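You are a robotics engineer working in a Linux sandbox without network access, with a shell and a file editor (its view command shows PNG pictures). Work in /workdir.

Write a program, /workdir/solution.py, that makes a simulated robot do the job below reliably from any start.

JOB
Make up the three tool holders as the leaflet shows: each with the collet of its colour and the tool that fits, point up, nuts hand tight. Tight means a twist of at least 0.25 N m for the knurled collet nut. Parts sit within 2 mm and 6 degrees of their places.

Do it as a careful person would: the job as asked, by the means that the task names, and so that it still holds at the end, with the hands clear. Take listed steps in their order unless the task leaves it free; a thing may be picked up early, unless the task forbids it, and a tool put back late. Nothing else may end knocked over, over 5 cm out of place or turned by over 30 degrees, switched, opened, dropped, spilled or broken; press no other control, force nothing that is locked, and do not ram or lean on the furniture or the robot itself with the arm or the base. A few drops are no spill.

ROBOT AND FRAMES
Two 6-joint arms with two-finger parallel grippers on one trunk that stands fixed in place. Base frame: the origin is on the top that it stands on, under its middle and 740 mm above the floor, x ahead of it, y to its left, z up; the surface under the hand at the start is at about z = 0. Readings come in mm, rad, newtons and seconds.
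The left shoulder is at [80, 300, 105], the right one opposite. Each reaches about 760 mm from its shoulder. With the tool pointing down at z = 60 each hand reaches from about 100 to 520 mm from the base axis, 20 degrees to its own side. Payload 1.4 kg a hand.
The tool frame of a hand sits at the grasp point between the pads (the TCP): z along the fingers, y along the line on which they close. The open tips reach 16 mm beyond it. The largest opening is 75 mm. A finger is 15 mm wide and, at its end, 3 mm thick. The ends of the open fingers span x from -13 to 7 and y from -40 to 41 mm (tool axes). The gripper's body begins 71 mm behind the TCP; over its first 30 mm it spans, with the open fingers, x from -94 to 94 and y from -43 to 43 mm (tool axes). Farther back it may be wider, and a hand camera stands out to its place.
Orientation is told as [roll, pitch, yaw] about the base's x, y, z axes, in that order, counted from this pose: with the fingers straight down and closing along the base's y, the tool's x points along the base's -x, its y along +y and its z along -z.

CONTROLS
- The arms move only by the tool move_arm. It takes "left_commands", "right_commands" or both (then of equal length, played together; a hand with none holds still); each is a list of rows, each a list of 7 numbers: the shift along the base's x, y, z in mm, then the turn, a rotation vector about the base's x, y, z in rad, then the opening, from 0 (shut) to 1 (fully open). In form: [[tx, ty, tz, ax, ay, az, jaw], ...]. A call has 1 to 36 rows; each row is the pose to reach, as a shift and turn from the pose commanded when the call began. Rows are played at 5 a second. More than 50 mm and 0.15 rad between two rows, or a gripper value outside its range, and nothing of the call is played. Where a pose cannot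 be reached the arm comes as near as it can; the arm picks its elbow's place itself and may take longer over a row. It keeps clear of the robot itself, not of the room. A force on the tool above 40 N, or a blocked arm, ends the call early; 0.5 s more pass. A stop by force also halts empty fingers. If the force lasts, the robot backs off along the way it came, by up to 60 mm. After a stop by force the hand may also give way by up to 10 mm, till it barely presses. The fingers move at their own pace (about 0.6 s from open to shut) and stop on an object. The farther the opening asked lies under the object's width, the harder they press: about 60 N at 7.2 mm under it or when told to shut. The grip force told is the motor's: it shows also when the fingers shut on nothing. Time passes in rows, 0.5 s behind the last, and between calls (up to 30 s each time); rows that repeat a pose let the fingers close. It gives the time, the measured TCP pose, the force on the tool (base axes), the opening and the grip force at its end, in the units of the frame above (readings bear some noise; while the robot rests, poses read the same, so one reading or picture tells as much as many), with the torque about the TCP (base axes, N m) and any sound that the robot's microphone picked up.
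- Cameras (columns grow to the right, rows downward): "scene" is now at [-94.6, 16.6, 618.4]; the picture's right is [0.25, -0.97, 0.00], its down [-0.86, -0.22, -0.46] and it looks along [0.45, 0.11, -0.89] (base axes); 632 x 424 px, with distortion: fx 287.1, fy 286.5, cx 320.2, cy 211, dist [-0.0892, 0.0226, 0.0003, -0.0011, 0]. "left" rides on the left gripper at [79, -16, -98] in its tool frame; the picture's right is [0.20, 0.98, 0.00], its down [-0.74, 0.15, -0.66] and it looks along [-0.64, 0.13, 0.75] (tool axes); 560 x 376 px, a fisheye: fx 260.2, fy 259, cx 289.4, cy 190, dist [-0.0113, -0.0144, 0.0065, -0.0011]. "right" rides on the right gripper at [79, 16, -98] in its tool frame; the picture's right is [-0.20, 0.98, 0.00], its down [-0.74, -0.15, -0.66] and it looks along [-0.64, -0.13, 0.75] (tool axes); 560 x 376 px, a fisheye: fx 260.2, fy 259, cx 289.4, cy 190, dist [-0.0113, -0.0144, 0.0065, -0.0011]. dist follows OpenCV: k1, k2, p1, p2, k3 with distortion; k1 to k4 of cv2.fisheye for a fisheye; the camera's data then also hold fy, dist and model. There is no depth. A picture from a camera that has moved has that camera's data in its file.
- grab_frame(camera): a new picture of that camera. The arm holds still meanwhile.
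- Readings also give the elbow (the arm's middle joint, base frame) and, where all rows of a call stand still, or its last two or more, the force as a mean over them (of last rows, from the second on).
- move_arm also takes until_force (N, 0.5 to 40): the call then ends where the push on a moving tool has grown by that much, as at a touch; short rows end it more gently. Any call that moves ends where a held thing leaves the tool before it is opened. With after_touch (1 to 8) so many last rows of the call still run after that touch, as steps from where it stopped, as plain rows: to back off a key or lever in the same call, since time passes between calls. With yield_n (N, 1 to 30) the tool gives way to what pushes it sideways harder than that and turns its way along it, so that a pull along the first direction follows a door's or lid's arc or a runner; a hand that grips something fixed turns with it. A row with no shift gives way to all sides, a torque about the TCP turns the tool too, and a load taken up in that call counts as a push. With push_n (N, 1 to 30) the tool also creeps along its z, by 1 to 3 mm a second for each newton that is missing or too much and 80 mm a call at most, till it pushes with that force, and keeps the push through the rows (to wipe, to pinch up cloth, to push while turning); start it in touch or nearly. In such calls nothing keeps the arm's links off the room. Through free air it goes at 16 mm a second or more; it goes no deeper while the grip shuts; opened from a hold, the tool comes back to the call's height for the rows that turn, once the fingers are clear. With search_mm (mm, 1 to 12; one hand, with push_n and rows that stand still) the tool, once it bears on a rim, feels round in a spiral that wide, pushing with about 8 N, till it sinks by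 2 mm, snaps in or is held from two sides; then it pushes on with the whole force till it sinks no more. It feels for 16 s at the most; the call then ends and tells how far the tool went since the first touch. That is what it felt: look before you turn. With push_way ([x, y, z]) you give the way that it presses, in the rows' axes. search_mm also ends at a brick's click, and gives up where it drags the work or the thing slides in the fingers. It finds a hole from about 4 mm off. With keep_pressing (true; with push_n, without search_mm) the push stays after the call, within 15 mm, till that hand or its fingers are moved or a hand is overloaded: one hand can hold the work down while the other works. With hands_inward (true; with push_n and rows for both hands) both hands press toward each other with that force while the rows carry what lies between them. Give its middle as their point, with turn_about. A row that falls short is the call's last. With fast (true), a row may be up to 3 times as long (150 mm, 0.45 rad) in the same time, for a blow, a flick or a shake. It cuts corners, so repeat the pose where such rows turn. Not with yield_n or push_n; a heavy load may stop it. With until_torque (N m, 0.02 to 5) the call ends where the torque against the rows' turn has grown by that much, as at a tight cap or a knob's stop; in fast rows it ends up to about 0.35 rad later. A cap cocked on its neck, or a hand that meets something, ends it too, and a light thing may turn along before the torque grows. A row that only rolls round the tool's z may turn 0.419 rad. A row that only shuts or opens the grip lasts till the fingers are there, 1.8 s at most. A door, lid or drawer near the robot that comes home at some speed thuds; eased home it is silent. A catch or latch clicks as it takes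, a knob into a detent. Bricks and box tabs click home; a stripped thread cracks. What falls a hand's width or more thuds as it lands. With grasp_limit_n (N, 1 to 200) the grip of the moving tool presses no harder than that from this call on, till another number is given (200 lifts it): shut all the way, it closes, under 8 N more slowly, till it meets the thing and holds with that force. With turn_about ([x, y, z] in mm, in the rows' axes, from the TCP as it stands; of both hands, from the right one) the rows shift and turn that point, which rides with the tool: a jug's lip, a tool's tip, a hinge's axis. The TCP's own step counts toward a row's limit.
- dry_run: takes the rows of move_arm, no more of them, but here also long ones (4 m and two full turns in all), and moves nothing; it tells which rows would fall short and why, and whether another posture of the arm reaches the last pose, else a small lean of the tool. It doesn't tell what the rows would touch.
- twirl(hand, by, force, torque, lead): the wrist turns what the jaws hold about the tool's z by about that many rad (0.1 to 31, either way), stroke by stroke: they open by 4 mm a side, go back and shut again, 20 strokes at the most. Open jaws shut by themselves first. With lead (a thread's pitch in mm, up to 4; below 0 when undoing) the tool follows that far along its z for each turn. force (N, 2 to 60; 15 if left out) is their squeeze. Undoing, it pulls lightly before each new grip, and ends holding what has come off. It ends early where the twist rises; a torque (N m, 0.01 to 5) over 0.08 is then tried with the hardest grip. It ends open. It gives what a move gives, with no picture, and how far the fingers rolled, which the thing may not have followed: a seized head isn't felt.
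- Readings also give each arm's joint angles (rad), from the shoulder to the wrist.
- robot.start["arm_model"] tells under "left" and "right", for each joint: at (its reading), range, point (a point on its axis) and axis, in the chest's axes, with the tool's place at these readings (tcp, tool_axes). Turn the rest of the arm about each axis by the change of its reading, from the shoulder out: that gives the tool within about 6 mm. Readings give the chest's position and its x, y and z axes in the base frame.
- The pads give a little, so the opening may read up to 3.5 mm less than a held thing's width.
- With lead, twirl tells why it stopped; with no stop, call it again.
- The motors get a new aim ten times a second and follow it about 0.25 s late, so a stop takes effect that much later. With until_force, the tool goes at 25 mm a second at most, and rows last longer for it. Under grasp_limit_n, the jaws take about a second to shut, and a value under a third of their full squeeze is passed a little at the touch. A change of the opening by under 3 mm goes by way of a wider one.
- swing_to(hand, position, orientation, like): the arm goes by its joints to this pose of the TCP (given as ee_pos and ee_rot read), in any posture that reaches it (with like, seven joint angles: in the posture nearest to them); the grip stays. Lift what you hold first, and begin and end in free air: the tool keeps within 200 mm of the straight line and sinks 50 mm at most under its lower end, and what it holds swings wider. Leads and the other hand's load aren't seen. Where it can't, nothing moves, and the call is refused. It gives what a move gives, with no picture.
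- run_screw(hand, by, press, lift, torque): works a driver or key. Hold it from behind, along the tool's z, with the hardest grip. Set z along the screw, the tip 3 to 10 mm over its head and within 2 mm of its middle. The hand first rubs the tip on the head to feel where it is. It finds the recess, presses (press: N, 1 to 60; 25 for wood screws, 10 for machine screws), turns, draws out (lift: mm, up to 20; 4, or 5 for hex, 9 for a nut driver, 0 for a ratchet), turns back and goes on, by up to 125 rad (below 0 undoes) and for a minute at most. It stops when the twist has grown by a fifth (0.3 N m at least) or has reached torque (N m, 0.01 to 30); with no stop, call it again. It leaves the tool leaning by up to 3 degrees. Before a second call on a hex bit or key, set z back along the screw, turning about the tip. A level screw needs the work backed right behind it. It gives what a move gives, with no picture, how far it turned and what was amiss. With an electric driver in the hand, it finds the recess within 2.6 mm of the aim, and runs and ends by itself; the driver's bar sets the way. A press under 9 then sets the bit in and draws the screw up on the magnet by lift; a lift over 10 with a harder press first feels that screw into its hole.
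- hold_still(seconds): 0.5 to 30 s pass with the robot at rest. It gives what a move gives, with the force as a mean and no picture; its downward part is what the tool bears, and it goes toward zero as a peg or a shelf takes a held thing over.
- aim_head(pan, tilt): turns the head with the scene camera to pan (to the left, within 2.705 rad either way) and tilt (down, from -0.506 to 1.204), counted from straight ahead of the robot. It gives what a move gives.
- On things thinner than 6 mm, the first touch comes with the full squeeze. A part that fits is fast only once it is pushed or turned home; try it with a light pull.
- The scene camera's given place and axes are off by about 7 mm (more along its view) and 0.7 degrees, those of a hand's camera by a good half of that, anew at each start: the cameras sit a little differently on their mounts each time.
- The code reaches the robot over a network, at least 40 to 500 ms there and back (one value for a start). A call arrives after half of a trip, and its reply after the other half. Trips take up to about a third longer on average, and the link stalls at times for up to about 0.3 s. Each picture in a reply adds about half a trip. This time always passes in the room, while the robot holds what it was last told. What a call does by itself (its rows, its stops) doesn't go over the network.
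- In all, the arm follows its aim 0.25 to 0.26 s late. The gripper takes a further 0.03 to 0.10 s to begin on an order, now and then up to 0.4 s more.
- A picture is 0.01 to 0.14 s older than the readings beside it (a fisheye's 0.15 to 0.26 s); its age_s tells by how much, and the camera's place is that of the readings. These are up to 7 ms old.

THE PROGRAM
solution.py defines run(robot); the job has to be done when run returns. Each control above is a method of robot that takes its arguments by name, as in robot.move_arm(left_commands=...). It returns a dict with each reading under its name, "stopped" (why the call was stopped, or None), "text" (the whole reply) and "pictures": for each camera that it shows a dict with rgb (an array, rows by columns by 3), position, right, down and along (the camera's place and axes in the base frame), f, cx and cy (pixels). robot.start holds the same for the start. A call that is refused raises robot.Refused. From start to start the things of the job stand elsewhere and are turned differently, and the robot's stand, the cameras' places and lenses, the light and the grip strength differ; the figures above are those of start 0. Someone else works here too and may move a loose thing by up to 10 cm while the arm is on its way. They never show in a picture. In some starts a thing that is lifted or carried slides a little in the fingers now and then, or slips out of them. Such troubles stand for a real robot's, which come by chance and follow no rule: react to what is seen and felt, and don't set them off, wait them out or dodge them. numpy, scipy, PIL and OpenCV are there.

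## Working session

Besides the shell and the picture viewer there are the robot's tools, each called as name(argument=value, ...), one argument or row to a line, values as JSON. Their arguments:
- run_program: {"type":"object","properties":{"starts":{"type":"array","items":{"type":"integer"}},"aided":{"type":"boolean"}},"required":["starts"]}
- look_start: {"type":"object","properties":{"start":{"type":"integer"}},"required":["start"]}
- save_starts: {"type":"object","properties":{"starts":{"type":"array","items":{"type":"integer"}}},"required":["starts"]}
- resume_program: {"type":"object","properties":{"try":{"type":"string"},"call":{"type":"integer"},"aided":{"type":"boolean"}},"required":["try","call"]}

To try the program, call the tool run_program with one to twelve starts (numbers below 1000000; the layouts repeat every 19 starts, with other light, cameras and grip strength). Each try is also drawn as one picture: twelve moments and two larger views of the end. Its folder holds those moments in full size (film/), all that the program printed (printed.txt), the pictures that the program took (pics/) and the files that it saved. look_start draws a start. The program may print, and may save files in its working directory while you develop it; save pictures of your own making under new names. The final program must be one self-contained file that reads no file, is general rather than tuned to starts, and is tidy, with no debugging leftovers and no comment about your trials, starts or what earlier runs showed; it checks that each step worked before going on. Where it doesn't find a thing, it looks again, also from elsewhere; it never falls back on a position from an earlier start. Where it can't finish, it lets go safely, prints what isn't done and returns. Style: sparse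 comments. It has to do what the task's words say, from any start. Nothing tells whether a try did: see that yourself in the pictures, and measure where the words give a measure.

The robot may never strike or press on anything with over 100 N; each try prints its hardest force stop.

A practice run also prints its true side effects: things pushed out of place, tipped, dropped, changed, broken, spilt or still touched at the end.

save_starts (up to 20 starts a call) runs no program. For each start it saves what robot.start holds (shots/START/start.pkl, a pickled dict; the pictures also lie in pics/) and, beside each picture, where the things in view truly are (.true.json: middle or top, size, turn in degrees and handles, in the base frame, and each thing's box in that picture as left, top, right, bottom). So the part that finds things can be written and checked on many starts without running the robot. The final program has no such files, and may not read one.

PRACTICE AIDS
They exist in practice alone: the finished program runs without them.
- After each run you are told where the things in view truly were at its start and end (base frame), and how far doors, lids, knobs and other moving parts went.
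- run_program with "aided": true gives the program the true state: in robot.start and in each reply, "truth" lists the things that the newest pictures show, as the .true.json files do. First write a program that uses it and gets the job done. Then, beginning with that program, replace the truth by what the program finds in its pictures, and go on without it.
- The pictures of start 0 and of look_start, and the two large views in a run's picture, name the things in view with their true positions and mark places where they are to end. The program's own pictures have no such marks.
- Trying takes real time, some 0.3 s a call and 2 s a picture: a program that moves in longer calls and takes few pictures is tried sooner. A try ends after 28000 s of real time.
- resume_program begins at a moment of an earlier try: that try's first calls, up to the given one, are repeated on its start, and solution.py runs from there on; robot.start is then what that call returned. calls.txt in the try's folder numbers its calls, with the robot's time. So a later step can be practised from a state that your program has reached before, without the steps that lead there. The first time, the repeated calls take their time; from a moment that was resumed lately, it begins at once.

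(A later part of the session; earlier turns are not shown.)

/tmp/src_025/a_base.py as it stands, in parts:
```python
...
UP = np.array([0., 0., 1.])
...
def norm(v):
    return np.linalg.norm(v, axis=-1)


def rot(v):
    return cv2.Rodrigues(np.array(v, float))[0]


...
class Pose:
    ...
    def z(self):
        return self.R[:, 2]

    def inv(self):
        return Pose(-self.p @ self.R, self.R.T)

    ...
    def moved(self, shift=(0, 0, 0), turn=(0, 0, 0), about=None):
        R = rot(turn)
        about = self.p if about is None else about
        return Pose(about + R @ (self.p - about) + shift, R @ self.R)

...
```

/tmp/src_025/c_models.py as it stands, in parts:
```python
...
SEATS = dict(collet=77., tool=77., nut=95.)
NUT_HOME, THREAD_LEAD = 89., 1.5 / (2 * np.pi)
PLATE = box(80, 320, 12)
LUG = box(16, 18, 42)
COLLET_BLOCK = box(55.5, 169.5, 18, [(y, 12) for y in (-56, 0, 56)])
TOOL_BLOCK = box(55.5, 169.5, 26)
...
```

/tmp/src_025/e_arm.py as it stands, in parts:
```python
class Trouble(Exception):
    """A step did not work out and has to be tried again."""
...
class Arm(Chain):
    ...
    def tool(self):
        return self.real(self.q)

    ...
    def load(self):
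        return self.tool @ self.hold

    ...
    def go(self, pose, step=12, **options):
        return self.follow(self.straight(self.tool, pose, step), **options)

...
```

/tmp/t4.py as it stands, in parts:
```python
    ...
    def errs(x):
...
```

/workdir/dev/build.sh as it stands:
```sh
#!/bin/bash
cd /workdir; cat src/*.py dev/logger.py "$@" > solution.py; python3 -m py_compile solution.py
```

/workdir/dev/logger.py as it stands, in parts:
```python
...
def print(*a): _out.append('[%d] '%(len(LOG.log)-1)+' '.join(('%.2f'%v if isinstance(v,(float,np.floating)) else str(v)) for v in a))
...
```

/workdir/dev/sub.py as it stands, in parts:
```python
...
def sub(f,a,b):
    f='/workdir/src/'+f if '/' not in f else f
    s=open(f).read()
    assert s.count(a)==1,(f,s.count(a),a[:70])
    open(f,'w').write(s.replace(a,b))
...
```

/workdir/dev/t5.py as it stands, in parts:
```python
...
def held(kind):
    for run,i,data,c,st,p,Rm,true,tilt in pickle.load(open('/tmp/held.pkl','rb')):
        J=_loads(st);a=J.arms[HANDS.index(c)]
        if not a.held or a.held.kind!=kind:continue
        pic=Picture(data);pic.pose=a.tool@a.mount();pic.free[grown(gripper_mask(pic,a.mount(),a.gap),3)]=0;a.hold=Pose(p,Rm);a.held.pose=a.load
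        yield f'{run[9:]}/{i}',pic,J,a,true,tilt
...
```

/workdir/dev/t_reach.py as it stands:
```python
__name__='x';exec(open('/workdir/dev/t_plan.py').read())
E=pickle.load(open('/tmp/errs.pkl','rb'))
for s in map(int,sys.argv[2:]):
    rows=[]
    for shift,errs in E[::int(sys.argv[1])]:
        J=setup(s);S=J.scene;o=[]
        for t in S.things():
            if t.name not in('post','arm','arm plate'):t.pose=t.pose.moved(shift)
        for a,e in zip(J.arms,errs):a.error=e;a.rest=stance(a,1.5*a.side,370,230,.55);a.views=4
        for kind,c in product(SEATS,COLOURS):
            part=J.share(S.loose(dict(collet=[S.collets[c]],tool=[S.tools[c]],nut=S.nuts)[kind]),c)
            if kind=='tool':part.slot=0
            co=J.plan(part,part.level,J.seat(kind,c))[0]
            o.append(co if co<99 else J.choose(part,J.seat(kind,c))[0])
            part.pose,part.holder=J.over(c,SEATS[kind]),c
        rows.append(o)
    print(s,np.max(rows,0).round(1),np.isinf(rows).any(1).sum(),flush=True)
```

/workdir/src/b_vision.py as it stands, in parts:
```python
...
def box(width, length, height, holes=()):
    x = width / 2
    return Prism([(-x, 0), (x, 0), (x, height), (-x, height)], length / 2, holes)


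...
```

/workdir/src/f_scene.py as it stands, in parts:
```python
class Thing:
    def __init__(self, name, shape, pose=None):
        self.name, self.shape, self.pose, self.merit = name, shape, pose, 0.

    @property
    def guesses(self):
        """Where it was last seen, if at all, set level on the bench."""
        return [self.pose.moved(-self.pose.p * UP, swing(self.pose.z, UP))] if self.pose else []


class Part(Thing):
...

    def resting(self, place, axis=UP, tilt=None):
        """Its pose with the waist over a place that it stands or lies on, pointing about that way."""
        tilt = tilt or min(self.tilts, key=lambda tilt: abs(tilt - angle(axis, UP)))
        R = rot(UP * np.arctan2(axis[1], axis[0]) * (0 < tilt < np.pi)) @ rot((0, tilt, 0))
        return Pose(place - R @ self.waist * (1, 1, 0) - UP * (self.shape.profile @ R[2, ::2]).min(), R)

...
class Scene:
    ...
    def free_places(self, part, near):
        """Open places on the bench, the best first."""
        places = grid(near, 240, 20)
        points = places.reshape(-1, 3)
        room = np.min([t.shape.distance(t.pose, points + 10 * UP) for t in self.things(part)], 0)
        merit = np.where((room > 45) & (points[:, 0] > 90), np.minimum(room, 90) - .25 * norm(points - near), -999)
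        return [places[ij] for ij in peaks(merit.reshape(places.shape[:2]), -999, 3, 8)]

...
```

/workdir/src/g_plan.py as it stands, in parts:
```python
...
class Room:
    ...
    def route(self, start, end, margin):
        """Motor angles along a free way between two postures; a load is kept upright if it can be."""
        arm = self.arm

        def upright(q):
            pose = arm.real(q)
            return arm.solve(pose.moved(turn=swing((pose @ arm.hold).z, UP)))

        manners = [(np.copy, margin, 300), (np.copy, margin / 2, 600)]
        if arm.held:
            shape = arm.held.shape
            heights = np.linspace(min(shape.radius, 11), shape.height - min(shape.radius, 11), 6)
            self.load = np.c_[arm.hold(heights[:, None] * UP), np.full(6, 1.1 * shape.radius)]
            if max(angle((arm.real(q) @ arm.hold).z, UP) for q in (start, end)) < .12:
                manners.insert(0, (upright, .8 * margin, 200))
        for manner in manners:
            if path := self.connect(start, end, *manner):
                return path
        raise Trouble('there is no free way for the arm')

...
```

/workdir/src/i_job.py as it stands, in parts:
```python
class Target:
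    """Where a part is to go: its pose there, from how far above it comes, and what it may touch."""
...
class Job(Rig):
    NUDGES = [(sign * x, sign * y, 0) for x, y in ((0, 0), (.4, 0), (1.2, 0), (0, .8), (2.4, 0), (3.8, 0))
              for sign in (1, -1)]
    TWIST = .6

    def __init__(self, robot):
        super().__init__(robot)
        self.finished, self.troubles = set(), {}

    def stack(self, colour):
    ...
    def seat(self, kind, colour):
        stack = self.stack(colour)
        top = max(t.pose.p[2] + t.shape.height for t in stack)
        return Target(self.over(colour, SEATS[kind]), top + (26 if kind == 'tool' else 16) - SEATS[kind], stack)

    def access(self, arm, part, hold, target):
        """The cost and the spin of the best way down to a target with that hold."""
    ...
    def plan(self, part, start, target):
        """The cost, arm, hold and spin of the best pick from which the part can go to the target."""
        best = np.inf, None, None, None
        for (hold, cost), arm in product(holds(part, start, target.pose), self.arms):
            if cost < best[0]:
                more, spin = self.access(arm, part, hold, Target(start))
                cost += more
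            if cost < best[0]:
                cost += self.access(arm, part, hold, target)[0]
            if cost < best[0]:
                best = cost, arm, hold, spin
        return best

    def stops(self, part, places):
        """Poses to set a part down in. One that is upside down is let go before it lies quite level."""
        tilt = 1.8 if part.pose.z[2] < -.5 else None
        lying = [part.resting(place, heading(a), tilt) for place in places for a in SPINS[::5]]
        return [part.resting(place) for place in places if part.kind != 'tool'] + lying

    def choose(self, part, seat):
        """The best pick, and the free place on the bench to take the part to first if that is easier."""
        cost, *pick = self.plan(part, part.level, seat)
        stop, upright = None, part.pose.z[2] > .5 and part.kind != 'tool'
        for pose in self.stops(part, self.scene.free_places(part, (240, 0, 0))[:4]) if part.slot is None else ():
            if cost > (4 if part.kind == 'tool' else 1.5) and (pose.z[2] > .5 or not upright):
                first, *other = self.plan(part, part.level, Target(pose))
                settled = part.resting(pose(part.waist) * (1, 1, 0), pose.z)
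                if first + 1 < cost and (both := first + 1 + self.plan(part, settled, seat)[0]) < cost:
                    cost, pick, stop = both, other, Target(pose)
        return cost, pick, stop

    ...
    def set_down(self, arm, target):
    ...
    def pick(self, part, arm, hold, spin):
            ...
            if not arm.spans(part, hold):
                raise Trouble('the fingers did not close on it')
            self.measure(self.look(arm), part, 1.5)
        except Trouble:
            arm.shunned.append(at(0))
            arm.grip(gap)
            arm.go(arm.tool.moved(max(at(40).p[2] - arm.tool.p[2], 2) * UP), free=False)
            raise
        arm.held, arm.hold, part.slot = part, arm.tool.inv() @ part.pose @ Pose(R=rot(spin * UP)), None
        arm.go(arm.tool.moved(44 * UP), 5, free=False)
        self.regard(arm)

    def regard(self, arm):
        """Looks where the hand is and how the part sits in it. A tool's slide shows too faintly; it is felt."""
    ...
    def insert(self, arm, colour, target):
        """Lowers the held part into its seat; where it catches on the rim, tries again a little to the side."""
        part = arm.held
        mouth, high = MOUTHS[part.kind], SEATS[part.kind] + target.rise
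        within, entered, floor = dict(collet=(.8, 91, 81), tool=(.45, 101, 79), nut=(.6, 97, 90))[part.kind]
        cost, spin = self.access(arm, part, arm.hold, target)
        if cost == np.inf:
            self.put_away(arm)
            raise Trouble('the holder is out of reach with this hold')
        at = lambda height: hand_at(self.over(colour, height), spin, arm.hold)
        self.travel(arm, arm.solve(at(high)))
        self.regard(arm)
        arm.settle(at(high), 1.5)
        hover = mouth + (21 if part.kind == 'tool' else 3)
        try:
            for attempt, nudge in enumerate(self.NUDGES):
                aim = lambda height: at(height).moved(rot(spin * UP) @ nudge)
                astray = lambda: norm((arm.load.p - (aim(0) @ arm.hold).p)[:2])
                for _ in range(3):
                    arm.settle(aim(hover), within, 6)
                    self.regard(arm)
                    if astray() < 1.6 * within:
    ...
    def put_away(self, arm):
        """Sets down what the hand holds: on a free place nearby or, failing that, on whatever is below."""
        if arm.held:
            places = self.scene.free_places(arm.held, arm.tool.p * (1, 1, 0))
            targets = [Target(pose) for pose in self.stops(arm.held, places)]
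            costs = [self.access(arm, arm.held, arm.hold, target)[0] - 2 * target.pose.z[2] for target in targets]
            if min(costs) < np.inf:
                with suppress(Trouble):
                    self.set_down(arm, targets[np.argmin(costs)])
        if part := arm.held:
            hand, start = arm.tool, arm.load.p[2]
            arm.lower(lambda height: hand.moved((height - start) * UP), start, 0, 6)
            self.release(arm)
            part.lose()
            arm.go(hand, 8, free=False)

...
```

```bash
cd /workdir && cp -r src /tmp/src_026 && cat > /tmp/e.py <<'EOF'
exec(open('/workdir/dev/sub.py').read())
sub('i_job.py',"top + (26 if kind == 'tool' else 16) - SEATS[kind]","top + (SLIDE + 8 if kind == 'tool' else 16) - SEATS[kind]")
sub('i_job.py',"more, spin = self.access(arm, part, hold, Target(start))","more, spin = self.access(arm, part, hold, Target(start, part.lift - 4))")
sub('i_job.py',"""        arm.held, arm.hold, part.slot = part, arm.tool.inv() @ part.pose @ Pose(R=rot(spin * UP)), None
        arm.go(arm.tool.moved(44 * UP), 5, free=False)
        self.regard(arm)
""","""        arm.held, arm.hold = part, arm.tool.inv() @ part.pose @ Pose(R=rot(spin * UP))
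        self.lift(arm)

    def lift(self, arm):
        part, hold = arm.held, arm.hold
        start, rise, part.slot = part.level, part.lift, None
        arm.go(arm.tool.moved(rise * UP), 5, free=False)
        self.regard(arm)
        if norm(arm.hold.p - hold.p) > 8:
            self.set_down(arm, Target(start))
            raise Trouble('it slid in the fingers')
""")
sub('i_job.py',"tool=(.45, 101, 79)","tool=(.45, 104, 79)")
sub('i_job.py',"hover = mouth + (21 if part.kind == 'tool' else 3)","hover = mouth + 3 + SLIDE * (part.kind == 'tool')")
sub('i_job.py',"(2.4, 0), (3.8, 0))","(2.4, 0), (3.8, 0), (5.2, 0))")
sub('i_job.py',"return [part.resting(place) for place in places if part.kind != 'tool'] + lying","return [part.resting(place) for place in places] + lying")
sub('i_job.py',"""        stop, upright = None, part.pose.z[2] > .5 and part.kind != 'tool'
        for pose in self.stops(part, self.scene.free_places(part, (240, 0, 0))[:4]) if part.slot is None else ():
            if cost > (4 if part.kind == 'tool' else 1.5) and (pose.z[2] > .5 or not upright):
""","""        stop, slim = None, part.kind == 'tool'
        for pose in self.stops(part, self.scene.free_places(part, (240, 0, 0))[:4]) if part.slot is None else ():
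            useful = pose.z[2] < .5 if slim else pose.z[2] > .5 or part.pose.z[2] < .5
            if useful and cost > (4 if slim else 1.5):
""")
sub('i_job.py',"""            costs = [self.access(arm, arm.held, arm.hold, target)[0] - 2 * target.pose.z[2] for target in targets]
""","""            standing = 2 if arm.held.kind == 'tool' else -2
            costs = [self.access(arm, arm.held, arm.hold, t)[0] + standing * t.pose.z[2] for t in targets]
""")
sub('f_scene.py',"""    def resting(self, place, axis=UP, tilt=None):""","""    @property
    def lift(self):
        return 44 if self.slot is None else TOOL_BLOCK.height + SLIDE + 5

    def resting(self, place, axis=UP, tilt=None):""")
sub('g_plan.py',"""            heights = np.linspace(min(shape.radius, 11), shape.height - min(shape.radius, 11), 6)
            self.load = np.c_[arm.hold(heights[:, None] * UP), np.full(6, 1.1 * shape.radius)]
""","""            inset = min(shape.radius, 11)
            heights = np.linspace(inset - SLIDE * (arm.held.kind == 'tool'), shape.height - inset, 8)
            self.load = np.c_[arm.hold(heights[:, None] * UP), np.full(8, 1.1 * shape.radius)]
""")
sub('c_models.py',"PLATE = box(80, 320, 12)\n","SLIDE = 25  # how far a tool may slide in the fingers before it drops\nPLATE = box(80, 320, 12)\n")
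EOF
python3 /tmp/e.py && cat dev/common.py | head -30; ls /tmp/errs.pkl; (time python3 dev/t_plan.py 0 1 2 3 4 5 6 7 8 9 > /tmp/a.txt) 2>&1 | grep real & (python3 dev/t_plan.py 10 11 12 13 14 15 16 17 18 > /tmp/b.txt); wait; cat /tmp/a.txt /tmp/b.txt
```

```text
import glob,pickle,sys,os,json
os.chdir('/workdir');sys.path.insert(0,'dev')
for f in sorted(glob.glob('src/*.py')): exec(compile(open(f).read(),f,'exec'))
from mont import mont,stream
np.set_printoptions(suppress=True,linewidth=170,precision=2)
def shots(run):
    L=pickle.load(open(sorted(glob.glob(f'runs/{run}*'))[0]+'/log.pkl','rb'));last={};out=[]
    for i,(n,k,o) in enumerate(L):
        if 'left_ee_pos' in o: last=o
        if n=='grab_frame': out.append((i,k['camera'],o['pictures'][k['camera']],last,o.get('truth')))
    return L[0][2],out
def draw(pic,uvs,scale=3,box=None,cols=((0,0,255),(0,255,0),(255,0,255),(0,255,255)),flip=True):
    if box is None:
        a=np.vstack(uvs);lo=np.maximum(a.min(0)-10,0).astype(int);hi=(a.max(0)+10).astype(int);box=(*lo,*hi)
    im=pic.rgb[box[1]:box[3],box[0]:box[2],::-1].astype(np.uint8)
    if scale>20: scale=scale/max(im.shape[:2])
    im=cv2.resize(im,None,fx=scale,fy=scale,interpolation=cv2.INTER_CUBIC)
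    for uv,c in zip(uvs,cols*9):
        for p in (uv-box[:2]+.5)*scale-.5: cv2.circle(im,(int(round(p[0])),int(round(p[1]))),1 if scale>2.5 else 0,c,-1)
    return im[::-1,::-1].copy() if flip and pic.fisheye else im
class Run:
    "a logged try, with the program's state before each call"
    def __init__(s,run,extra=None):
        s.dir=sorted(glob.glob(f'runs/{run}*'))[0];s.L=stream(s.dir+'/log.pkl');s.extra,s.states=stream(s.dir+'/extra.pkl')
    def job(s,i): return _loads(s.states[i])
    def pic(s,i):
        "picture of call i, posed with the state after it"
        n,k,o=s.L[i];c=k['camera'];pic=Picture(o['pictures'][c]);J=s.job(i if i in s.states else i-1)
        if c!='scene':
            a=J.arms[HANDS.index(c)];pic.pose=a.tool@a.mount();pic.free[grown(gripper_mask(pic,a.mount(),a.gap),3)]=0
/tmp/errs.pkl
real	2m49.038s
0 l.20:.0 l.20:.0 l.20:.0 r.80:.0 l.50:.1 r.50:.0 l.20:.1 [l.00 2.8] l.35:.2 [l.20 2.8] r.35:.0 [l.20 2.7] 17
1 r.20:.0 r.35:.1 r.20:.2 r.35:.2 r.35:.1 r.35:.1 l.35:.0 [r.20 2.7] l.50:.0 [r.00 2.8] r-.20:1.4 >180,-80> r.35:.0 [r.00 2.8] 24
2 r.20:.0 r.50:.3 r.20:.2 r.35:.0 r.35:.0 r.50:.0 r.20:.0 [r.00 2.8] r.35:.0 [r.00 2.8] r.20:.3 (0.7) [r.00 2.8] 15
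3 l.20:.0 l.50:1.8 r.20:.0 r.35:.0 r.35:.1 r.35:.0 l.35:.0 [l.20 2.7] l.50:.0 [r.00 2.8] r.35:.0 [r.00 2.8] 20
4 r.20:.0 l.50:.0 r.20:.0 r.35:.1 r.35:.0 r.35:.0 l.35:.0 [r.20 2.7] r.20:1.2 [r.00 2.8] r.35:.1 [r.00 2.8] 16
5 r.20:.0 r.20:.0 l.72:.2 r.35:.1 r.35:.0 r.35:.0 l.35:.0 [l.20 2.5] r.35:.0 [r.00 2.8] r.35:.0 [r.00 2.8] 14
6 r.20:.0 r.35:.0 r.20:.1 r.35:.1 r.35:.0 r.50:.0 r.20:.0 [r.00 2.8] l.80:1.0 (1.4) [r.00 2.8] r.35:.0 [r.00 2.8] 19
7 r.20:.1 r.20:.1 r.20:.0 r.35:.1 r.35:.1 r.35:.1 r.35:.2 [r.00 2.8] r.35:.0 [r.00 2.8] r.35:.5 [r.00 2.8] 15
8 l.20:.0 r.20:.0 r.65:.4 r.35:.1 <long 43> l1.00:1.4 r.35:.1 l.35:.0 [l.20 2.7] r.35:.0 [r.00 2.8] r.35:.0 [r.00 2.8] 14
9 l-.20:.0 l.35:.0 r.20:.0 r.35:.2 l1.00:.7 r.35:.3 l.35:.0 [l.20 2.8] r.35:.1 [r.00 2.8] r.35:.0 [r.00 2.8] 15
10 l.65:.0 l.50:.0 r.20:.0 r.35:.2 r.35:.3 r.35:.1 l.35:.0 [r.20 2.7] l.50:.0 [r.00 2.8] r.35:.0 [r.00 2.8] 14
11 r.20:.1 r.20:.0 l.72:.0 r.35:.2 r.35:.1 r.35:.1 l.35:.0 [r.20 2.7] r.35:.2 [r.00 2.8] r.35:.0 [r.00 2.8] 17
12 l.20:.1 l.20:.0 l.20:.0 l.35:.1 l.35:.0 l.35:.0 l.35:.0 [l.00 2.8] l.20:1.6 [l.20 2.8] r.35:.0 [l.00 2.8] 19
13 r.20:.0 r.20:.0 r.20:.3 r.35:.1 r.35:.0 r.50:.0 l.35:.0 [r.00 2.8] l.65:.0 [r.00 2.8] r.35:1.5 [r.00 2.8] 20
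14 l.35:.0 r.20:.0 r.20:.0 r.35:.1 r.35:.0 r.35:.0 l.35:.0 [r.20 2.8] r.35:.4 [r.00 2.8] r.35:.3 [r.00 2.8] 13
15 r.20:.2 l.50:.0 l.72:.1 r.35:.1 l1.00:.1 r.35:.2 l.50:.9 [r.20 2.7] r.50:.1 [r.00 2.8] r.35:.0 [r.00 2.8] 17
16 r.20:.1 r.20:.0 r.72:.0 r.35:.1 r.35:1.1 r.35:.1 r.35:.0 [r.20 2.8] r.35:.0 [r.00 2.8] r.35:.0 [r.00 2.8] 14
17 r.50:.6 l.50:.0 r.20:.1 r.35:.2 r.35:.1 r.35:.1 l.35:.0 [r.20 2.7] l.50:.0 [r.00 2.8] r.35:.0 [r.00 2.8] 14
18 l.20:.0 r.20:.0 r.20:.0 r.35:.1 r.35:.2 r.35:.9 l.35:.0 [l.20 2.7] r.35:.0 [r.00 2.8] r.35:.0 [r.00 2.8] 14
```

```bash
cd /workdir && python3 -c "
import pickle;print(len(pickle.load(open('/tmp/errs.pkl','rb'))))"; (timeout 560 python3 dev/t_reach.py 4 0 6 8 9 1 2 3 4 5 > /tmp/a.txt) & (timeout 560 python3 dev/t_reach.py 4 15 16 18 12 10 11 13 14 17 7 > /tmp/b.txt); wait; cat /tmp/a.txt /tmp/b.txt
```

```text
24
0 [0.  0.  0.1 1.  0.5 0.2 0.5 0.3 0.2] 0
6 [0.1 0.1 0.1 0.2 0.2 0.2 0.1 4.2 0.2] 0
8 [0.1 0.  0.9 0.5 3.6 0.5 0.1 0.1 0.1] 0
9 [0.8 0.1 0.  0.3 2.4 0.8 0.1 0.2 0.1] 0
1 [0.1 0.3 0.3 0.5 0.3 0.4 0.1 0.5 3.1] 0
2 [0.1 0.6 0.3 0.1 0.2 0.2 0.1 0.1 3.2] 0
3 [0.1 2.1 0.1 0.5 0.3 0.4 0.1 0.5 0.1] 0
4 [0.1 0.2 0.  0.3 0.2 0.2 0.1 2.6 0.2] 0
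5 [0.2 0.  0.9 0.5 0.2 0.3 0.1 0.1 0.1] 0
15 [0.6 0.2 0.7 0.5 1.8 0.6 1.3 0.3 0.1] 0
16 [0.2 0.1 0.8 0.3 1.2 0.4 0.1 0.1 0.1] 0
18 [0.1 0.1 0.1 0.5 0.3 1.5 0.1 0.1 0.1] 0
12 [0.1 0.  0.1 0.4 0.2 0.2 0.1 1.8 0.2] 0
10 [0.5 0.2 0.4 0.5 0.6 0.4 0.1 0.5 0.1] 0
11 [0.2 0.  0.7 0.5 0.2 0.4 0.1 0.3 0.1] 0
13 [0.  0.  0.3 0.1 0.2 0.3 0.1 0.5 2. ] 0
14 [0.1 0.  0.1 0.2 0.1 0.2 0.2 0.5 0.5] 0
17 [0.8 0.5 0.1 0.5 0.3 0.5 0.1 0.5 0.1] 0
7 [0.2 0.1 0.  0.2 0.3 0.4 1.  0.1 0.6] 0
```

```bash
cd /workdir && (timeout 560 python3 dev/t_reach.py 1 8 15 > /tmp/a.txt) & (timeout 560 python3 dev/t_reach.py 1 9 18 16 > /tmp/b.txt); wait; cat /tmp/a.txt /tmp/b.txt
```

```text
8 [0.1 0.  0.9 0.5 4.  0.5 0.1 0.1 0.1] 0
15 [0.6 0.2 0.7 0.5 2.3 0.7 1.3 0.3 0.1] 0
9 [0.9 0.1 0.  0.3 3.3 1.1 0.1 0.2 0.1] 0
18 [0.1 0.1 0.1 0.5 0.3 1.6 0.1 0.1 0.1] 0
16 [0.2 0.1 0.8 0.3 2.3 0.4 0.1 0.1 0.1] 0
```

```bash
cd /workdir && dev/build.sh && cat dev/smoke.py | head -30; tail -5 solution.py
```

```text
# replays the vision steps of a logged try through the current code, to catch crashes
exec(open('/workdir/dev/common.py').read())
class Flutes:pass
R=Run('019_start28')
for i in (34,36,150,152,273,275):
    if R.L[i][0]!='grab_frame' or R.L[i][1]['camera']=='scene':continue
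    pic,J,a=R.pic(i)
    if a.held:
        J.look=lambda arm:pic;h=a.hold.p;J.regard(a);print(i,a.held.name,a.hold.p-h)
        if a.held.kind=='tool':
            for d in (1,8):h=a.hold;J.touch(a,a.load.p[2]-d);print((h.inv()@a.hold).p,angle(h.z,a.hold.z))
    for arm in job.arms:job.park(arm)
_reg=Scene.register
def _reg2(s,pic,doubt):
    g=pic.pose;c=_reg(s,pic,doubt);d=g.to(pic.pose);print('look' if pic.fisheye else 'glance',pic.fit.score,int(pic.fit.count),d[0].round(1),np.degrees(d[1]).round(1));return c
Scene.register=_reg2
```

run_program(
  starts=[217,218,205,206,208,215,209,212,202,210],
)

```text
start 217: the program ran to its end; ended at 1245 s after 626 calls; force stops 0; side effects: none; picture: runs/027_start217/film.png
truly, at the start (base frame, mm): red-ringed collet middle [394.0, 102.0, 17.0], turned -128.0 degrees; yellow-ringed collet middle [182.0, -132.0, 17.0], turned 129.0 degrees; spotting drill middle [164.0, -319.0, 41.0], turned -78.0 degrees; blue-ringed collet middle [379.0, 204.0, 17.0], turned -121.0 degrees; knurled collet nut middle [386.0, 330.0, 11.0], turned 38.0 degrees; knurled collet nut middle [162.0, 141.0, 11.0], turned 52.0 degrees; knurled collet nut middle [444.0, -359.0, 11.0], turned 10.0 degrees; collet block middle [285.0, 190.0, 9.0], turned -90.0 degrees; tool block middle [175.0, -374.0, 13.0], turned -78.0 degrees; magnifying glass middle [670.0, 360.0, 9.0], turned -70.0 degrees; leaflet middle [633.0, -38.0, 133.0], turned -93.0 degrees; calculator middle [670.0, -580.0, 10.0], turned -102.0 degrees
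truly, at the end (base frame, mm): red-ringed collet middle [310.0, 0.0, 94.0], turned -139.0 degrees; thin end mill middle [309.0, 0.0, 110.0], turned 54.0 degrees; yellow-ringed collet middle [310.0, -100.0, 94.0], turned -158.0 degrees; spotting drill middle [310.0, -100.0, 114.0], turned -19.0 degrees; blue-ringed collet middle [310.0, -200.0, 94.0], turned -170.0 degrees; thick end mill middle [310.0, -200.0, 119.0], turned 18.0 degrees; knurled collet nut middle [310.0, 0.0, 100.0], turned -28.0 degrees; knurled collet nut middle [310.0, -100.0, 100.0], turned -1.0 degrees; knurled collet nut middle [310.0, -200.0, 100.0], turned 28.0 degrees; tool block middle [174.0, -374.0, 13.0], turned -78.0 degrees

start 218: the program ran to its end; ended at 1128 s after 554 calls; force stops 0; side effects: none; picture: runs/027_start218/film.png
truly, at the start (base frame, mm): red-ringed collet middle [154.0, 238.0, 17.0], turned -108.0 degrees; yellow-ringed collet middle [317.0, 185.0, 17.0], turned 157.0 degrees; spotting drill middle [160.0, -285.0, 41.0], turned -72.0 degrees; blue-ringed collet middle [120.0, -106.0, 17.0], turned 175.0 degrees; knurled collet nut middle [397.0, 154.0, 11.0], turned 88.0 degrees; knurled collet nut middle [339.0, 76.0, 11.0], turned 180.0 degrees; knurled collet nut middle [394.0, -207.0, 11.0], turned 156.0 degrees; collet block middle [235.0, 190.0, 9.0], turned -90.0 degrees; leaflet middle [553.0, -119.0, 133.0], turned -86.0 degrees; tool block middle [177.0, -338.0, 13.0], turned -72.0 degrees; magnifying glass middle [620.0, 360.0, 9.0], turned -70.0 degrees; calculator middle [620.0, -580.0, 10.0], turned -102.0 degrees
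truly, at the end (base frame, mm): red-ringed collet middle [260.0, 0.0, 94.0], turned -63.0 degrees; thin end mill middle [260.0, -1.0, 110.0], turned 72.0 degrees; yellow-ringed collet middle [260.0, -99.0, 94.0], turned 120.0 degrees; spotting drill middle [260.0, -99.0, 114.0], turned -24.0 degrees; blue-ringed collet middle [260.0, -200.0, 94.0], turned 130.0 degrees; thick end mill middle [260.0, -200.0, 119.0], turned 13.0 degrees; knurled collet nut middle [260.0, 0.0, 100.0], turned 25.0 degrees; knurled collet nut middle [260.0, -100.0, 100.0], turned -170.0 degrees; knurled collet nut middle [260.0, -200.0, 100.0], turned 144.0 degrees; tool block middle [177.0, -338.0, 13.0], turned -72.0 degrees

start 205: the program ran to its end; ended at 1163 s after 758 calls; force stops 0; side effects: none; picture: runs/027_start205/film.png
truly, at the start (base frame, mm): red-ringed collet middle [393.0, -179.0, 17.0], turned -168.0 degrees; thin end mill middle [207.0, -383.0, 37.0], turned -64.0 degrees; yellow-ringed collet middle [375.0, 207.0, 17.0], turned 29.0 degrees; spotting drill middle [158.0, -282.0, 41.0], turned -64.0 degrees; blue-ringed collet middle [460.0, 270.0, 17.0], turned -16.0 degrees; thick end mill middle [182.0, -332.0, 46.0], turned -64.0 degrees; knurled collet nut middle [406.0, -90.0, 11.0], turned 48.0 degrees; knurled collet nut middle [218.0, -94.0, 11.0], turned 149.0 degrees; knurled collet nut middle [401.0, -435.0, 11.0], turned -43.0 degrees; collet block middle [285.0, 190.0, 9.0], turned -90.0 degrees; tool block middle [182.0, -332.0, 13.0], turned -64.0 degrees; leaflet middle [623.0, -149.0, 133.0], turned -78.0 degrees; magnifying glass middle [670.0, 360.0, 9.0], turned -70.0 degrees; calculator middle [670.0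, -580.0, 10.0], turned -102.0 degrees
truly, at the end (base frame, mm): red-ringed collet middle [310.0, 0.0, 94.0], turned 180.0 degrees; thin end mill middle [310.0, 0.0, 110.0], turned -40.0 degrees; yellow-ringed collet middle [310.0, -100.0, 94.0], turned -19.0 degrees; spotting drill middle [310.0, -100.0, 114.0], turned -25.0 degrees; blue-ringed collet middle [310.0, -200.0, 94.0], turned -63.0 degrees; thick end mill middle [310.0, -200.0, 119.0], turned 20.0 degrees; knurled collet nut middle [310.0, 0.0, 100.0], turned 73.0 degrees; knurled collet nut middle [310.0, -100.0, 100.0], turned 147.0 degrees; knurled collet nut middle [310.0, -200.0, 100.0], turned -27.0 degrees; tool block middle [182.0, -332.0, 13.0], turned -64.0 degrees

start 206: the program ran to its end; ended at 1224 s after 586 calls; force stops 0; side effects: none; picture: runs/027_start206/film.png
truly, at the start (base frame, mm): red-ringed collet middle [426.0, -172.0, 17.0], turned -149.0 degrees; thin end mill middle [142.0, -480.0, 37.0], turned -97.0 degrees; yellow-ringed collet middle [438.0, -49.0, 17.0], turned -155.0 degrees; blue-ringed collet middle [538.0, 57.0, 17.0], turned -25.0 degrees; thick end mill middle [149.0, -424.0, 46.0], turned -97.0 degrees; knurled collet nut middle [167.0, 40.0, 11.0], turned -83.0 degrees; knurled collet nut middle [191.0, -56.0, 11.0], turned 77.0 degrees; knurled collet nut middle [400.0, -315.0, 11.0], turned -109.0 degrees; collet block middle [285.0, 140.0, 9.0], turned -90.0 degrees; leaflet middle [601.0, -208.0, 133.0], turned -99.0 degrees; tool block middle [149.0, -424.0, 13.0], turned -97.0 degrees; magnifying glass middle [670.0, 310.0, 9.0], turned -70.0 degrees
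truly, at the end (base frame, mm): red-ringed collet middle [310.0, -50.0, 94.0], turned -175.0 degrees; thin end mill middle [310.0, -50.0, 110.0], turned 59.0 degrees; yellow-ringed collet middle [310.0, -150.0, 94.0], turned -166.0 degrees; spotting drill middle [310.0, -150.0, 114.0], turned -2.0 degrees; thick end mill middle [310.0, -250.0, 119.0], turned 0.0 degrees; knurled collet nut middle [310.0, -50.0, 100.0], turned -136.0 degrees; knurled collet nut middle [310.0, -150.0, 100.0], turned 27.0 degrees; knurled collet nut middle [310.0, -250.0, 100.0], turned -142.0 degrees; tool block middle [149.0, -424.0, 13.0], turned -97.0 degrees

start 208: the program ran to its end; ended at 1009 s after 571 calls; force stops 0; side effects: none; picture: runs/027_start208/film.png
truly, at the start (base frame, mm): red-ringed collet middle [336.0, 317.0, 17.0], turned 119.0 degrees; thin end mill middle [166.0, -446.0, 37.0], turned -93.0 degrees; yellow-ringed collet middle [182.0, -100.0, 17.0], turned 100.0 degrees; blue-ringed collet middle [417.0, -37.0, 17.0], turned 31.0 degrees; knurled collet nut middle [468.0, 188.0, 11.0], turned 174.0 degrees; knurled collet nut middle [124.0, -93.0, 11.0], turned -100.0 degrees; knurled collet nut middle [447.0, -94.0, 11.0], turned 82.0 degrees; collet block middle [285.0, 190.0, 9.0], turned -90.0 degrees; tool block middle [170.0, -390.0, 13.0], turned -93.0 degrees; magnifying glass middle [670.0, 360.0, 9.0], turned -70.0 degrees; leaflet middle [653.0, -94.0, 133.0], turned -83.0 degrees; calculator middle [670.0, -580.0, 10.0], turned -102.0 degrees
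truly, at the end (base frame, mm): red-ringed collet middle [310.0, 0.0, 94.0], turned 68.0 degrees; thin end mill middle [310.0, 0.0, 110.0], turned 27.0 degrees; yellow-ringed collet middle [310.0, -100.0, 94.0], turned 121.0 degrees; spotting drill middle [310.0, -100.0, 114.0], turned -9.0 degrees; blue-ringed collet middle [310.0, -200.0, 94.0], turned -19.0 degrees; thick end mill middle [310.0, -200.0, 119.0], turned 4.0 degrees; knurled collet nut middle [310.0, 0.0, 100.0], turned 120.0 degrees; knurled collet nut middle [310.0, -100.0, 100.0], turned -133.0 degrees; knurled collet nut middle [310.0, -200.0, 100.0], turned 20.0 degrees; tool block middle [170.0, -390.0, 13.0], turned -93.0 degrees

start 215: the program ran to its end; ended at 1012 s after 552 calls; force stops 0; side effects: none; picture: runs/027_start215/film.png
truly, at the start (base frame, mm): red-ringed collet middle [438.0, -41.0, 17.0], turned -42.0 degrees; thin end mill middle [245.0, -621.0, 37.0], turned -84.0 degrees; yellow-ringed collet middle [407.0, 25.0, 17.0], turned 171.0 degrees; spotting drill middle [234.0, -510.0, 41.0], turned -84.0 degrees; blue-ringed collet middle [164.0, 46.0, 17.0], turned -100.0 degrees; thick end mill middle [240.0, -565.0, 46.0], turned -84.0 degrees; knurled collet nut middle [368.0, -77.0, 11.0], turned -106.0 degrees; knurled collet nut middle [160.0, -255.0, 11.0], turned 26.0 degrees; knurled collet nut middle [74.0, -565.0, 11.0], turned 76.0 degrees; leaflet middle [586.0, -370.0, 133.0], turned -94.0 degrees; magnifying glass middle [620.0, 210.0, 9.0], turned -70.0 degrees; collet block middle [235.0, 40.0, 9.0], turned -90.0 degrees; tool block middle [240.0, -565.0, 13.0], turned -84.0 degrees
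truly, at the end (base frame, mm): red-ringed collet middle [260.0, -150.0, 94.0], turned -37.0 degrees; thin end mill middle [260.0, -150.0, 110.0], turned 11.0 degrees; yellow-ringed collet middle [260.0, -250.0, 94.0], turned 135.0 degrees; spotting drill middle [259.0, -250.0, 114.0], turned -23.0 degrees; blue-ringed collet middle [260.0, -350.0, 94.0], turned -131.0 degrees; thick end mill middle [260.0, -350.0, 119.0], turned -36.0 degrees; knurled collet nut middle [260.0, -150.0, 100.0], turned -102.0 degrees; knurled collet nut middle [260.0, -250.0, 100.0], turned 48.0 degrees; knurled collet nut middle [260.0, -350.0, 100.0], turned 131.0 degrees; tool block middle [240.0, -565.0, 13.0], turned -84.0 degrees

start 209: the program ran to its end; ended at 1058 s after 591 calls; force stops 0; side effects: none; picture: runs/027_start209/film.png
truly, at the start (base frame, mm): red-ringed collet middle [178.0, 63.0, 17.0], turned 145.0 degrees; thin end mill middle [344.0, -225.0, 37.0], turned -109.0 degrees; yellow-ringed collet middle [199.0, 171.0, 17.0], turned -92.0 degrees; spotting drill middle [380.0, -120.0, 41.0], turned -109.0 degrees; blue-ringed collet middle [209.0, 451.0, 17.0], turned 116.0 degrees; thick end mill middle [362.0, -172.0, 46.0], turned -109.0 degrees; knurled collet nut middle [186.0, 238.0, 11.0], turned -74.0 degrees; knurled collet nut middle [424.0, 83.0, 11.0], turned -154.0 degrees; knurled collet nut middle [205.0, -57.0, 11.0], turned -43.0 degrees; tool block middle [362.0, -172.0, 13.0], turned -109.0 degrees; collet block middle [285.0, 390.0, 9.0], turned -90.0 degrees; leaflet middle [618.0, 186.0, 133.0], turned -90.0 degrees; calculator middle [670.0, -380.0, 10.0], turned -102.0 degrees; magnifying glass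 middle [670.0, 560.0, 9.0], turned -70.0 degrees
truly, at the end (base frame, mm): red-ringed collet middle [310.0, 200.0, 94.0], turned 180.0 degrees; thin end mill middle [310.0, 200.0, 110.0], turned -61.0 degrees; yellow-ringed collet middle [310.0, 100.0, 94.0], turned -104.0 degrees; spotting drill middle [310.0, 100.0, 114.0], turned -109.0 degrees; blue-ringed collet middle [310.0, 0.0, 94.0], turned 21.0 degrees; thick end mill middle [309.0, 0.0, 119.0], turned -85.0 degrees; knurled collet nut middle [310.0, 200.0, 100.0], turned -141.0 degrees; knurled collet nut middle [310.0, 100.0, 100.0], turned 148.0 degrees; knurled collet nut middle [310.0, 0.0, 100.0], turned -73.0 degrees; valve body middle [70.0, -925.0, 10.0], turned -86.0 degrees; locating pin middle [203.0, -925.0, 23.0], turned -90.0 degrees; heel post middle [257.0, -925.0, 31.0], turned -90.0 degrees; locating pin middle [203.0, -985.0, 23.0], turned -90.0 degrees; collet block middle [285.0, 390.0, 9.0], turned -90.0 degrees; pin stand middle [230.0, -985.0, 9.0], turned -90.0 degrees; locating pin middle [257.0, -985.0, 23.0], turned -90.0 degrees

start 212: the program ran to its end; ended at 1000 s after 580 calls; force stops 0; side effects: none; picture: runs/027_start212/film.png
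truly, at the start (base frame, mm): red-ringed collet middle [398.0, 88.0, 17.0], turned 164.0 degrees; thin end mill middle [239.0, -465.0, 37.0], turned -55.0 degrees; yellow-ringed collet middle [283.0, 147.0, 17.0], turned -129.0 degrees; spotting drill middle [175.0, -373.0, 41.0], turned -55.0 degrees; blue-ringed collet middle [213.0, -159.0, 17.0], turned 52.0 degrees; thick end mill middle [207.0, -419.0, 46.0], turned -55.0 degrees; knurled collet nut middle [264.0, 292.0, 11.0], turned 52.0 degrees; knurled collet nut middle [350.0, 262.0, 11.0], turned 132.0 degrees; knurled collet nut middle [180.0, -74.0, 11.0], turned -174.0 degrees; tool block middle [207.0, -419.0, 13.0], turned -55.0 degrees; collet block middle [227.0, 96.0, 9.0], turned -105.0 degrees; magnifying glass middle [670.0, 360.0, 9.0], turned -70.0 degrees; leaflet middle [596.0, -43.0, 133.0], turned -99.0 degrees; calculator middle [670.0, -580.0, 10.0], turned -102.0 degrees
truly, at the end (base frame, mm): red-ringed collet middle [310.0, 0.0, 94.0], turned 140.0 degrees; thin end mill middle [310.0, 0.0, 110.0], turned 26.0 degrees; yellow-ringed collet middle [310.0, -100.0, 94.0], turned -179.0 degrees; spotting drill middle [310.0, -101.0, 114.0], turned 53.0 degrees; blue-ringed collet middle [310.0, -200.0, 94.0], turned -8.0 degrees; thick end mill middle [310.0, -200.0, 119.0], turned 29.0 degrees; knurled collet nut middle [310.0, 0.0, 100.0], turned -39.0 degrees; knurled collet nut middle [310.0, -100.0, 100.0], turned 63.0 degrees; knurled collet nut middle [310.0, -200.0, 100.0], turned 132.0 degrees; tool block middle [207.0, -419.0, 13.0], turned -55.0 degrees

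start 202: the program ran to its end; ended at 971 s after 575 calls; force stops 0; side effects: none; picture: runs/027_start202/film.png
truly, at the start (base frame, mm): red-ringed collet middle [175.0, 90.0, 17.0], turned 32.0 degrees; thin end mill middle [140.0, -172.0, 37.0], turned -123.0 degrees; yellow-ringed collet middle [380.0, 295.0, 17.0], turned 55.0 degrees; spotting drill middle [201.0, -78.0, 41.0], turned -123.0 degrees; blue-ringed collet middle [58.0, 479.0, 17.0], turned 131.0 degrees; thick end mill middle [170.0, -125.0, 46.0], turned -123.0 degrees; knurled collet nut middle [425.0, 585.0, 11.0], turned -68.0 degrees; knurled collet nut middle [340.0, 180.0, 11.0], turned 143.0 degrees; knurled collet nut middle [385.0, -147.0, 11.0], turned -100.0 degrees; leaflet middle [566.0, 148.0, 133.0], turned -97.0 degrees; collet block middle [235.0, 440.0, 9.0], turned -90.0 degrees; calculator middle [620.0, -330.0, 10.0], turned -102.0 degrees; tool block middle [170.0, -125.0, 13.0], turned -123.0 degrees; magnifying glass middle [620.0, 610.0, 9.0], turned -70.0 degrees
truly, at the end (base frame, mm): red-ringed collet middle [260.0, 250.0, 94.0], turned 117.0 degrees; thin end mill middle [259.0, 250.0, 110.0], turned -28.0 degrees; yellow-ringed collet middle [260.0, 150.0, 94.0], turned 40.0 degrees; spotting drill middle [260.0, 150.0, 114.0], turned -98.0 degrees; blue-ringed collet middle [260.0, 50.0, 94.0], turned -35.0 degrees; thick end mill middle [260.0, 51.0, 119.0], turned -99.0 degrees; knurled collet nut middle [260.0, 250.0, 100.0], turned -136.0 degrees; knurled collet nut middle [260.0, 150.0, 100.0], turned -157.0 degrees; knurled collet nut middle [260.0, 50.0, 100.0], turned -99.0 degrees; locating pin middle [153.0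, -875.0, 23.0], turned -90.0 degrees; valve body middle [20.0, -875.0, 10.0], turned -86.0 degrees; heel post middle [207.0, -875.0, 31.0], turned -90.0 degrees; locating pin middle [153.0, -935.0, 23.0], turned -90.0 degrees; collet block middle [235.0, 440.0, 9.0], turned -90.0 degrees; pin stand middle [180.0, -935.0, 9.0], turned -90.0 degrees; locating pin middle [207.0, -935.0, 23.0], turned -90.0 degrees

start 210: the program ran to its end; ended at 1049 s after 613 calls; force stops 0; side effects: none; picture: runs/027_start210/film.png
truly, at the start (base frame, mm): red-ringed collet middle [155.0, -57.0, 17.0], turned -158.0 degrees; thin end mill middle [217.0, -340.0, 37.0], turned -70.0 degrees; yellow-ringed collet middle [391.0, 65.0, 17.0], turned -151.0 degrees; spotting drill middle [180.0, -234.0, 41.0], turned -70.0 degrees; blue-ringed collet middle [395.0, -31.0, 17.0], turned 67.0 degrees; thick end mill middle [199.0, -287.0, 46.0], turned -70.0 degrees; knurled collet nut middle [540.0, 249.0, 11.0], turned -62.0 degrees; knurled collet nut middle [369.0, 256.0, 11.0], turned 27.0 degrees; knurled collet nut middle [382.0, -238.0, 11.0], turned 159.0 degrees; collet block middle [285.0, 190.0, 9.0], turned -90.0 degrees; tool block middle [199.0, -287.0, 13.0], turned -70.0 degrees; leaflet middle [600.0, -141.0, 133.0], turned -72.0 degrees; magnifying glass middle [670.0, 360.0, 9.0], turned -70.0 degrees; calculator middle [670.0, -580.0, 10.0], turned -102.0 degrees
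truly, at the end (base frame, mm): red-ringed collet middle [309.0, 0.0, 94.0], turned 179.0 degrees; thin end mill middle [309.0, 0.0, 110.0], turned 26.0 degrees; yellow-ringed collet middle [310.0, -100.0, 94.0], turned -126.0 degrees; spotting drill middle [310.0, -100.0, 114.0], turned -23.0 degrees; blue-ringed collet middle [310.0, -200.0, 94.0], turned 141.0 degrees; thick end mill middle [310.0, -200.0, 119.0], turned -10.0 degrees; knurled collet nut middle [310.0, -100.0, 100.0], turned -130.0 degrees; knurled collet nut middle [310.0, 0.0, 100.0], turned -30.0 degrees; knurled collet nut middle [310.0, -200.0, 100.0], turned 144.0 degrees; tool block middle [199.0, -287.0, 13.0], turned -70.0 degrees
```

```bash
cd /workdir; for d in runs/027_*; do echo "== $d $(cat $d/printed.txt | head -2)"; grep -E "TROUBLE|SLID|TIGHT|wall|  >|REFUSED" $d/log.txt | cut -c1-170; echo hovers $(grep -c hover $d/log.txt) touches $(grep -c touch $d/log.txt); done
```

```text
== runs/027_start202 
[347]   > stopped in row 9 (left hand): the torque grew by the amount asked; the commanded pose is now the measured one
[355]   > stopped in row 4 (left hand): the torque grew by the amount asked; the commanded pose is now the measured one
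[360] TIGHT 25.64 0.63
[456] TIGHT 25.80 0.88
[570] TIGHT 25.80 0.62
[575] wall 1348.36 rss 200 cpu 74.01 {'aim_head': (1, 3), 'move_arm': (480, 1061), 'grab_frame': (94, 176)}
hovers 10 touches 0
== runs/027_start205 
[105] regard 0.66 [ 1.98  0.15 -1.34] SLID 
[120] TROUBLE collet blue it stands elsewhere
[250] touch [ 0.03 -0.   -2.53] SLID
[515]   > stopped in row 4 (left hand): the torque grew by the amount asked; the commanded pose is now the measured one
[523] TIGHT 25.62 0.73
[620]   > stopped in row 21 (right hand): the torque grew by the amount asked; the commanded pose is now the measured one
[634]   > stopped in row 6 (right hand): the torque grew by the amount asked; the commanded pose is now the measured one
[651] TIGHT 25.62 0.69
[753] TIGHT 25.57 0.68
[758] wall 1596.13 rss 199 cpu 80.19 {'aim_head': (1, 2), 'move_arm': (640, 1269), 'grab_frame': (117, 214)}
hovers 26 touches 7
== runs/027_start206 
[365] TIGHT 25.55 0.61
[457]   > stopped in row 3 (right hand): the torque grew by the amount asked; the commanded pose is now the measured one
[465]   > stopped in row 6 (right hand): the torque grew by the amount asked; the commanded pose is now the measured one
[473] TIGHT 25.72 0.96
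[568]   > stopped in row 5 (right hand): the torque grew by the amount asked; the commanded pose is now the measured one
[581] TIGHT 25.70 0.84
[586] wall 1587.79 rss 198 cpu 75.83 {'aim_head': (1, 3), 'move_arm': (486, 1266), 'grab_frame': (99, 210)}
hovers 13 touches 4
== runs/027_start208 
[342] TIGHT 25.59 0.64
[439] TIGHT 25.50 0.63
[500]   > stopped in row 3 (right hand): the torque grew by the amount asked; the commanded pose is now the measured one
[550]   > stopped in row 7 (right hand): the torque grew by the amount asked; the commanded pose is now the measured one
[566] TIGHT 26.00 0.98
[571] wall 1397.72 rss 199 cpu 74.01 {'aim_head': (1, 3), 'move_arm': (480, 1116), 'grab_frame': (90, 163)}
hovers 9 touches 0
== runs/027_start209 
[348]   > stopped in row 4 (left hand): the torque grew by the amount asked; the commanded pose is now the measured one
[363] TIGHT 25.70 0.61
[461] TIGHT 25.57 0.72
[515]   > stopped in row 27 (left hand): the torque grew by the amount asked; the commanded pose is now the measured one
[561]   > stopped in row 6 (left hand): the torque grew by the amount asked; the commanded pose is now the measured one
[572]   > stopped in row 7 (left hand): the torque grew by the amount asked; the commanded pose is now the measured one
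[585] TIGHT 25.48 0.60
[591] wall 1455.10 rss 199 cpu 72.62 {'aim_head': (1, 2), 'move_arm': (500, 1167), 'grab_frame': (90, 172)}
hovers 9 touches 0
== runs/027_start210 
[327]   > stopped in row 3 (right hand): the torque grew by the amount asked; the commanded pose is now the measured one
[353]   > stopped in row 6 (right hand): the torque grew by the amount asked; the commanded pose is now the measured one
[361] TIGHT 25.54 0.81
[468]   > stopped in row 8 (right hand): the torque grew by the amount asked; the commanded pose is now the measured one
[480] TIGHT 25.66 0.63
[587]   > stopped in row 9 (right hand): the torque grew by the amount asked; the commanded pose is now the measured one
[608] TIGHT 25.69 1.00
[613] wall 1463.74 rss 199 cpu 86.12 {'aim_head': (1, 2), 'move_arm': (513, 1152), 'grab_frame': (99, 179)}
hovers 9 touches 0
== runs/027_start212 
[308]   > stopped in row 3 (right hand): the torque grew by the amount asked; the commanded pose is now the measured one
[325]   > stopped in row 5 (right hand): the torque grew by the amount asked; the commanded pose is now the measured one
[338] TIGHT 25.73 0.68
[405]   > stopped in row 4 (right hand): the torque grew by the amount asked; the commanded pose is now the measured one
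[413]   > stopped in row 5 (right hand): the torque grew by the amount asked; the commanded pose is now the measured one
[436]   > stopped in row 3 (right hand): the torque grew by the amount asked; the commanded pose is now the measured one
[452]   > stopped in row 4 (right hand): the torque grew by the amount asked; the commanded pose is now the measured one
[466] TIGHT 25.74 0.65
[575] TIGHT 25.47 0.62
[580] wall 1363.66 rss 199 cpu 78.66 {'aim_head': (1, 2), 'move_arm': (484, 1088), 'grab_frame': (95, 171)}
hovers 10 touches 1
== runs/027_start215 
[294]   > stopped in row 3 (right hand): the torque grew by the amount asked; the commanded pose is now the measured one
[311] TIGHT 25.61 0.76
[394]   > stopped in row 23 (right hand): the torque grew by the amount asked; the commanded pose is now the measured one
[422]   > stopped in row 5 (right hand): the torque grew by the amount asked; the commanded pose is now the measured one
[442] TIGHT 25.86 0.92
[547] TIGHT 25.51 0.63
[552] wall 1413.99 rss 198 cpu 73.04 {'aim_head': (1, 3), 'move_arm': (462, 1136), 'grab_frame': (89, 166)}
hovers 9 touches 0
== runs/027_start217 
[65] regard 0.20 [ -0.03   0.35 -18.03] SLID 
[66]   > stopped in row 1 (right hand): the held thing left the tool; the commanded pose is now the measured one
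[66] TROUBLE collet yellow it slipped out of the fingers
[346]   > stopped in row 3 (left hand): the torque grew by the amount asked; the commanded pose is now the measured one
[360]   > stopped in row 3 (left hand): the torque grew by the amount asked; the commanded pose is now the measured one
[388]   > stopped in row 6 (left hand): the torque grew by the amount asked; the commanded pose is now the measured one
[396] TIGHT 25.63 0.64
[460]   > stopped in row 14 (right hand): the torque grew by the amount asked; the commanded pose is now the measured one
[494]   > stopped in row 9 (right hand): the torque grew by the amount asked; the commanded pose is now the measured one
[510]   > stopped in row 4 (right hand): the torque grew by the amount asked; the commanded pose is now the measured one
[518]   > stopped in row 4 (right hand): the torque grew by the amount asked; the commanded pose is now the measured one
[526] TIGHT 25.68 0.61
[621] TIGHT 25.74 0.67
[626] wall 1615.75 rss 199 cpu 122.20 {'aim_head': (1, 3), 'move_arm': (521, 1261), 'grab_frame': (104, 198)}
hovers 9 touches 0
== runs/027_start218 
[243]   > stopped in row 9 (left hand): the held thing left the tool; the commanded pose is now the measured one
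[243] TROUBLE nut red it slipped out of the fingers
[338]   > stopped in row 5 (right hand): the torque grew by the amount asked; the commanded pose is now the measured one
[347] TIGHT 25.85 0.68
[445]   > stopped in row 6 (right hand): the torque grew by the amount asked; the commanded pose is now the measured one
[453] TIGHT 25.64 0.86
[545]   > stopped in row 5 (right hand): the torque grew by the amount asked; the commanded pose is now the measured one
[549] TIGHT 25.28 0.69
[554] wall 1514.79 rss 199 cpu 84.23 {'aim_head': (1, 3), 'move_arm': (457, 1199), 'grab_frame': (96, 189)}
hovers 9 touches 0
```

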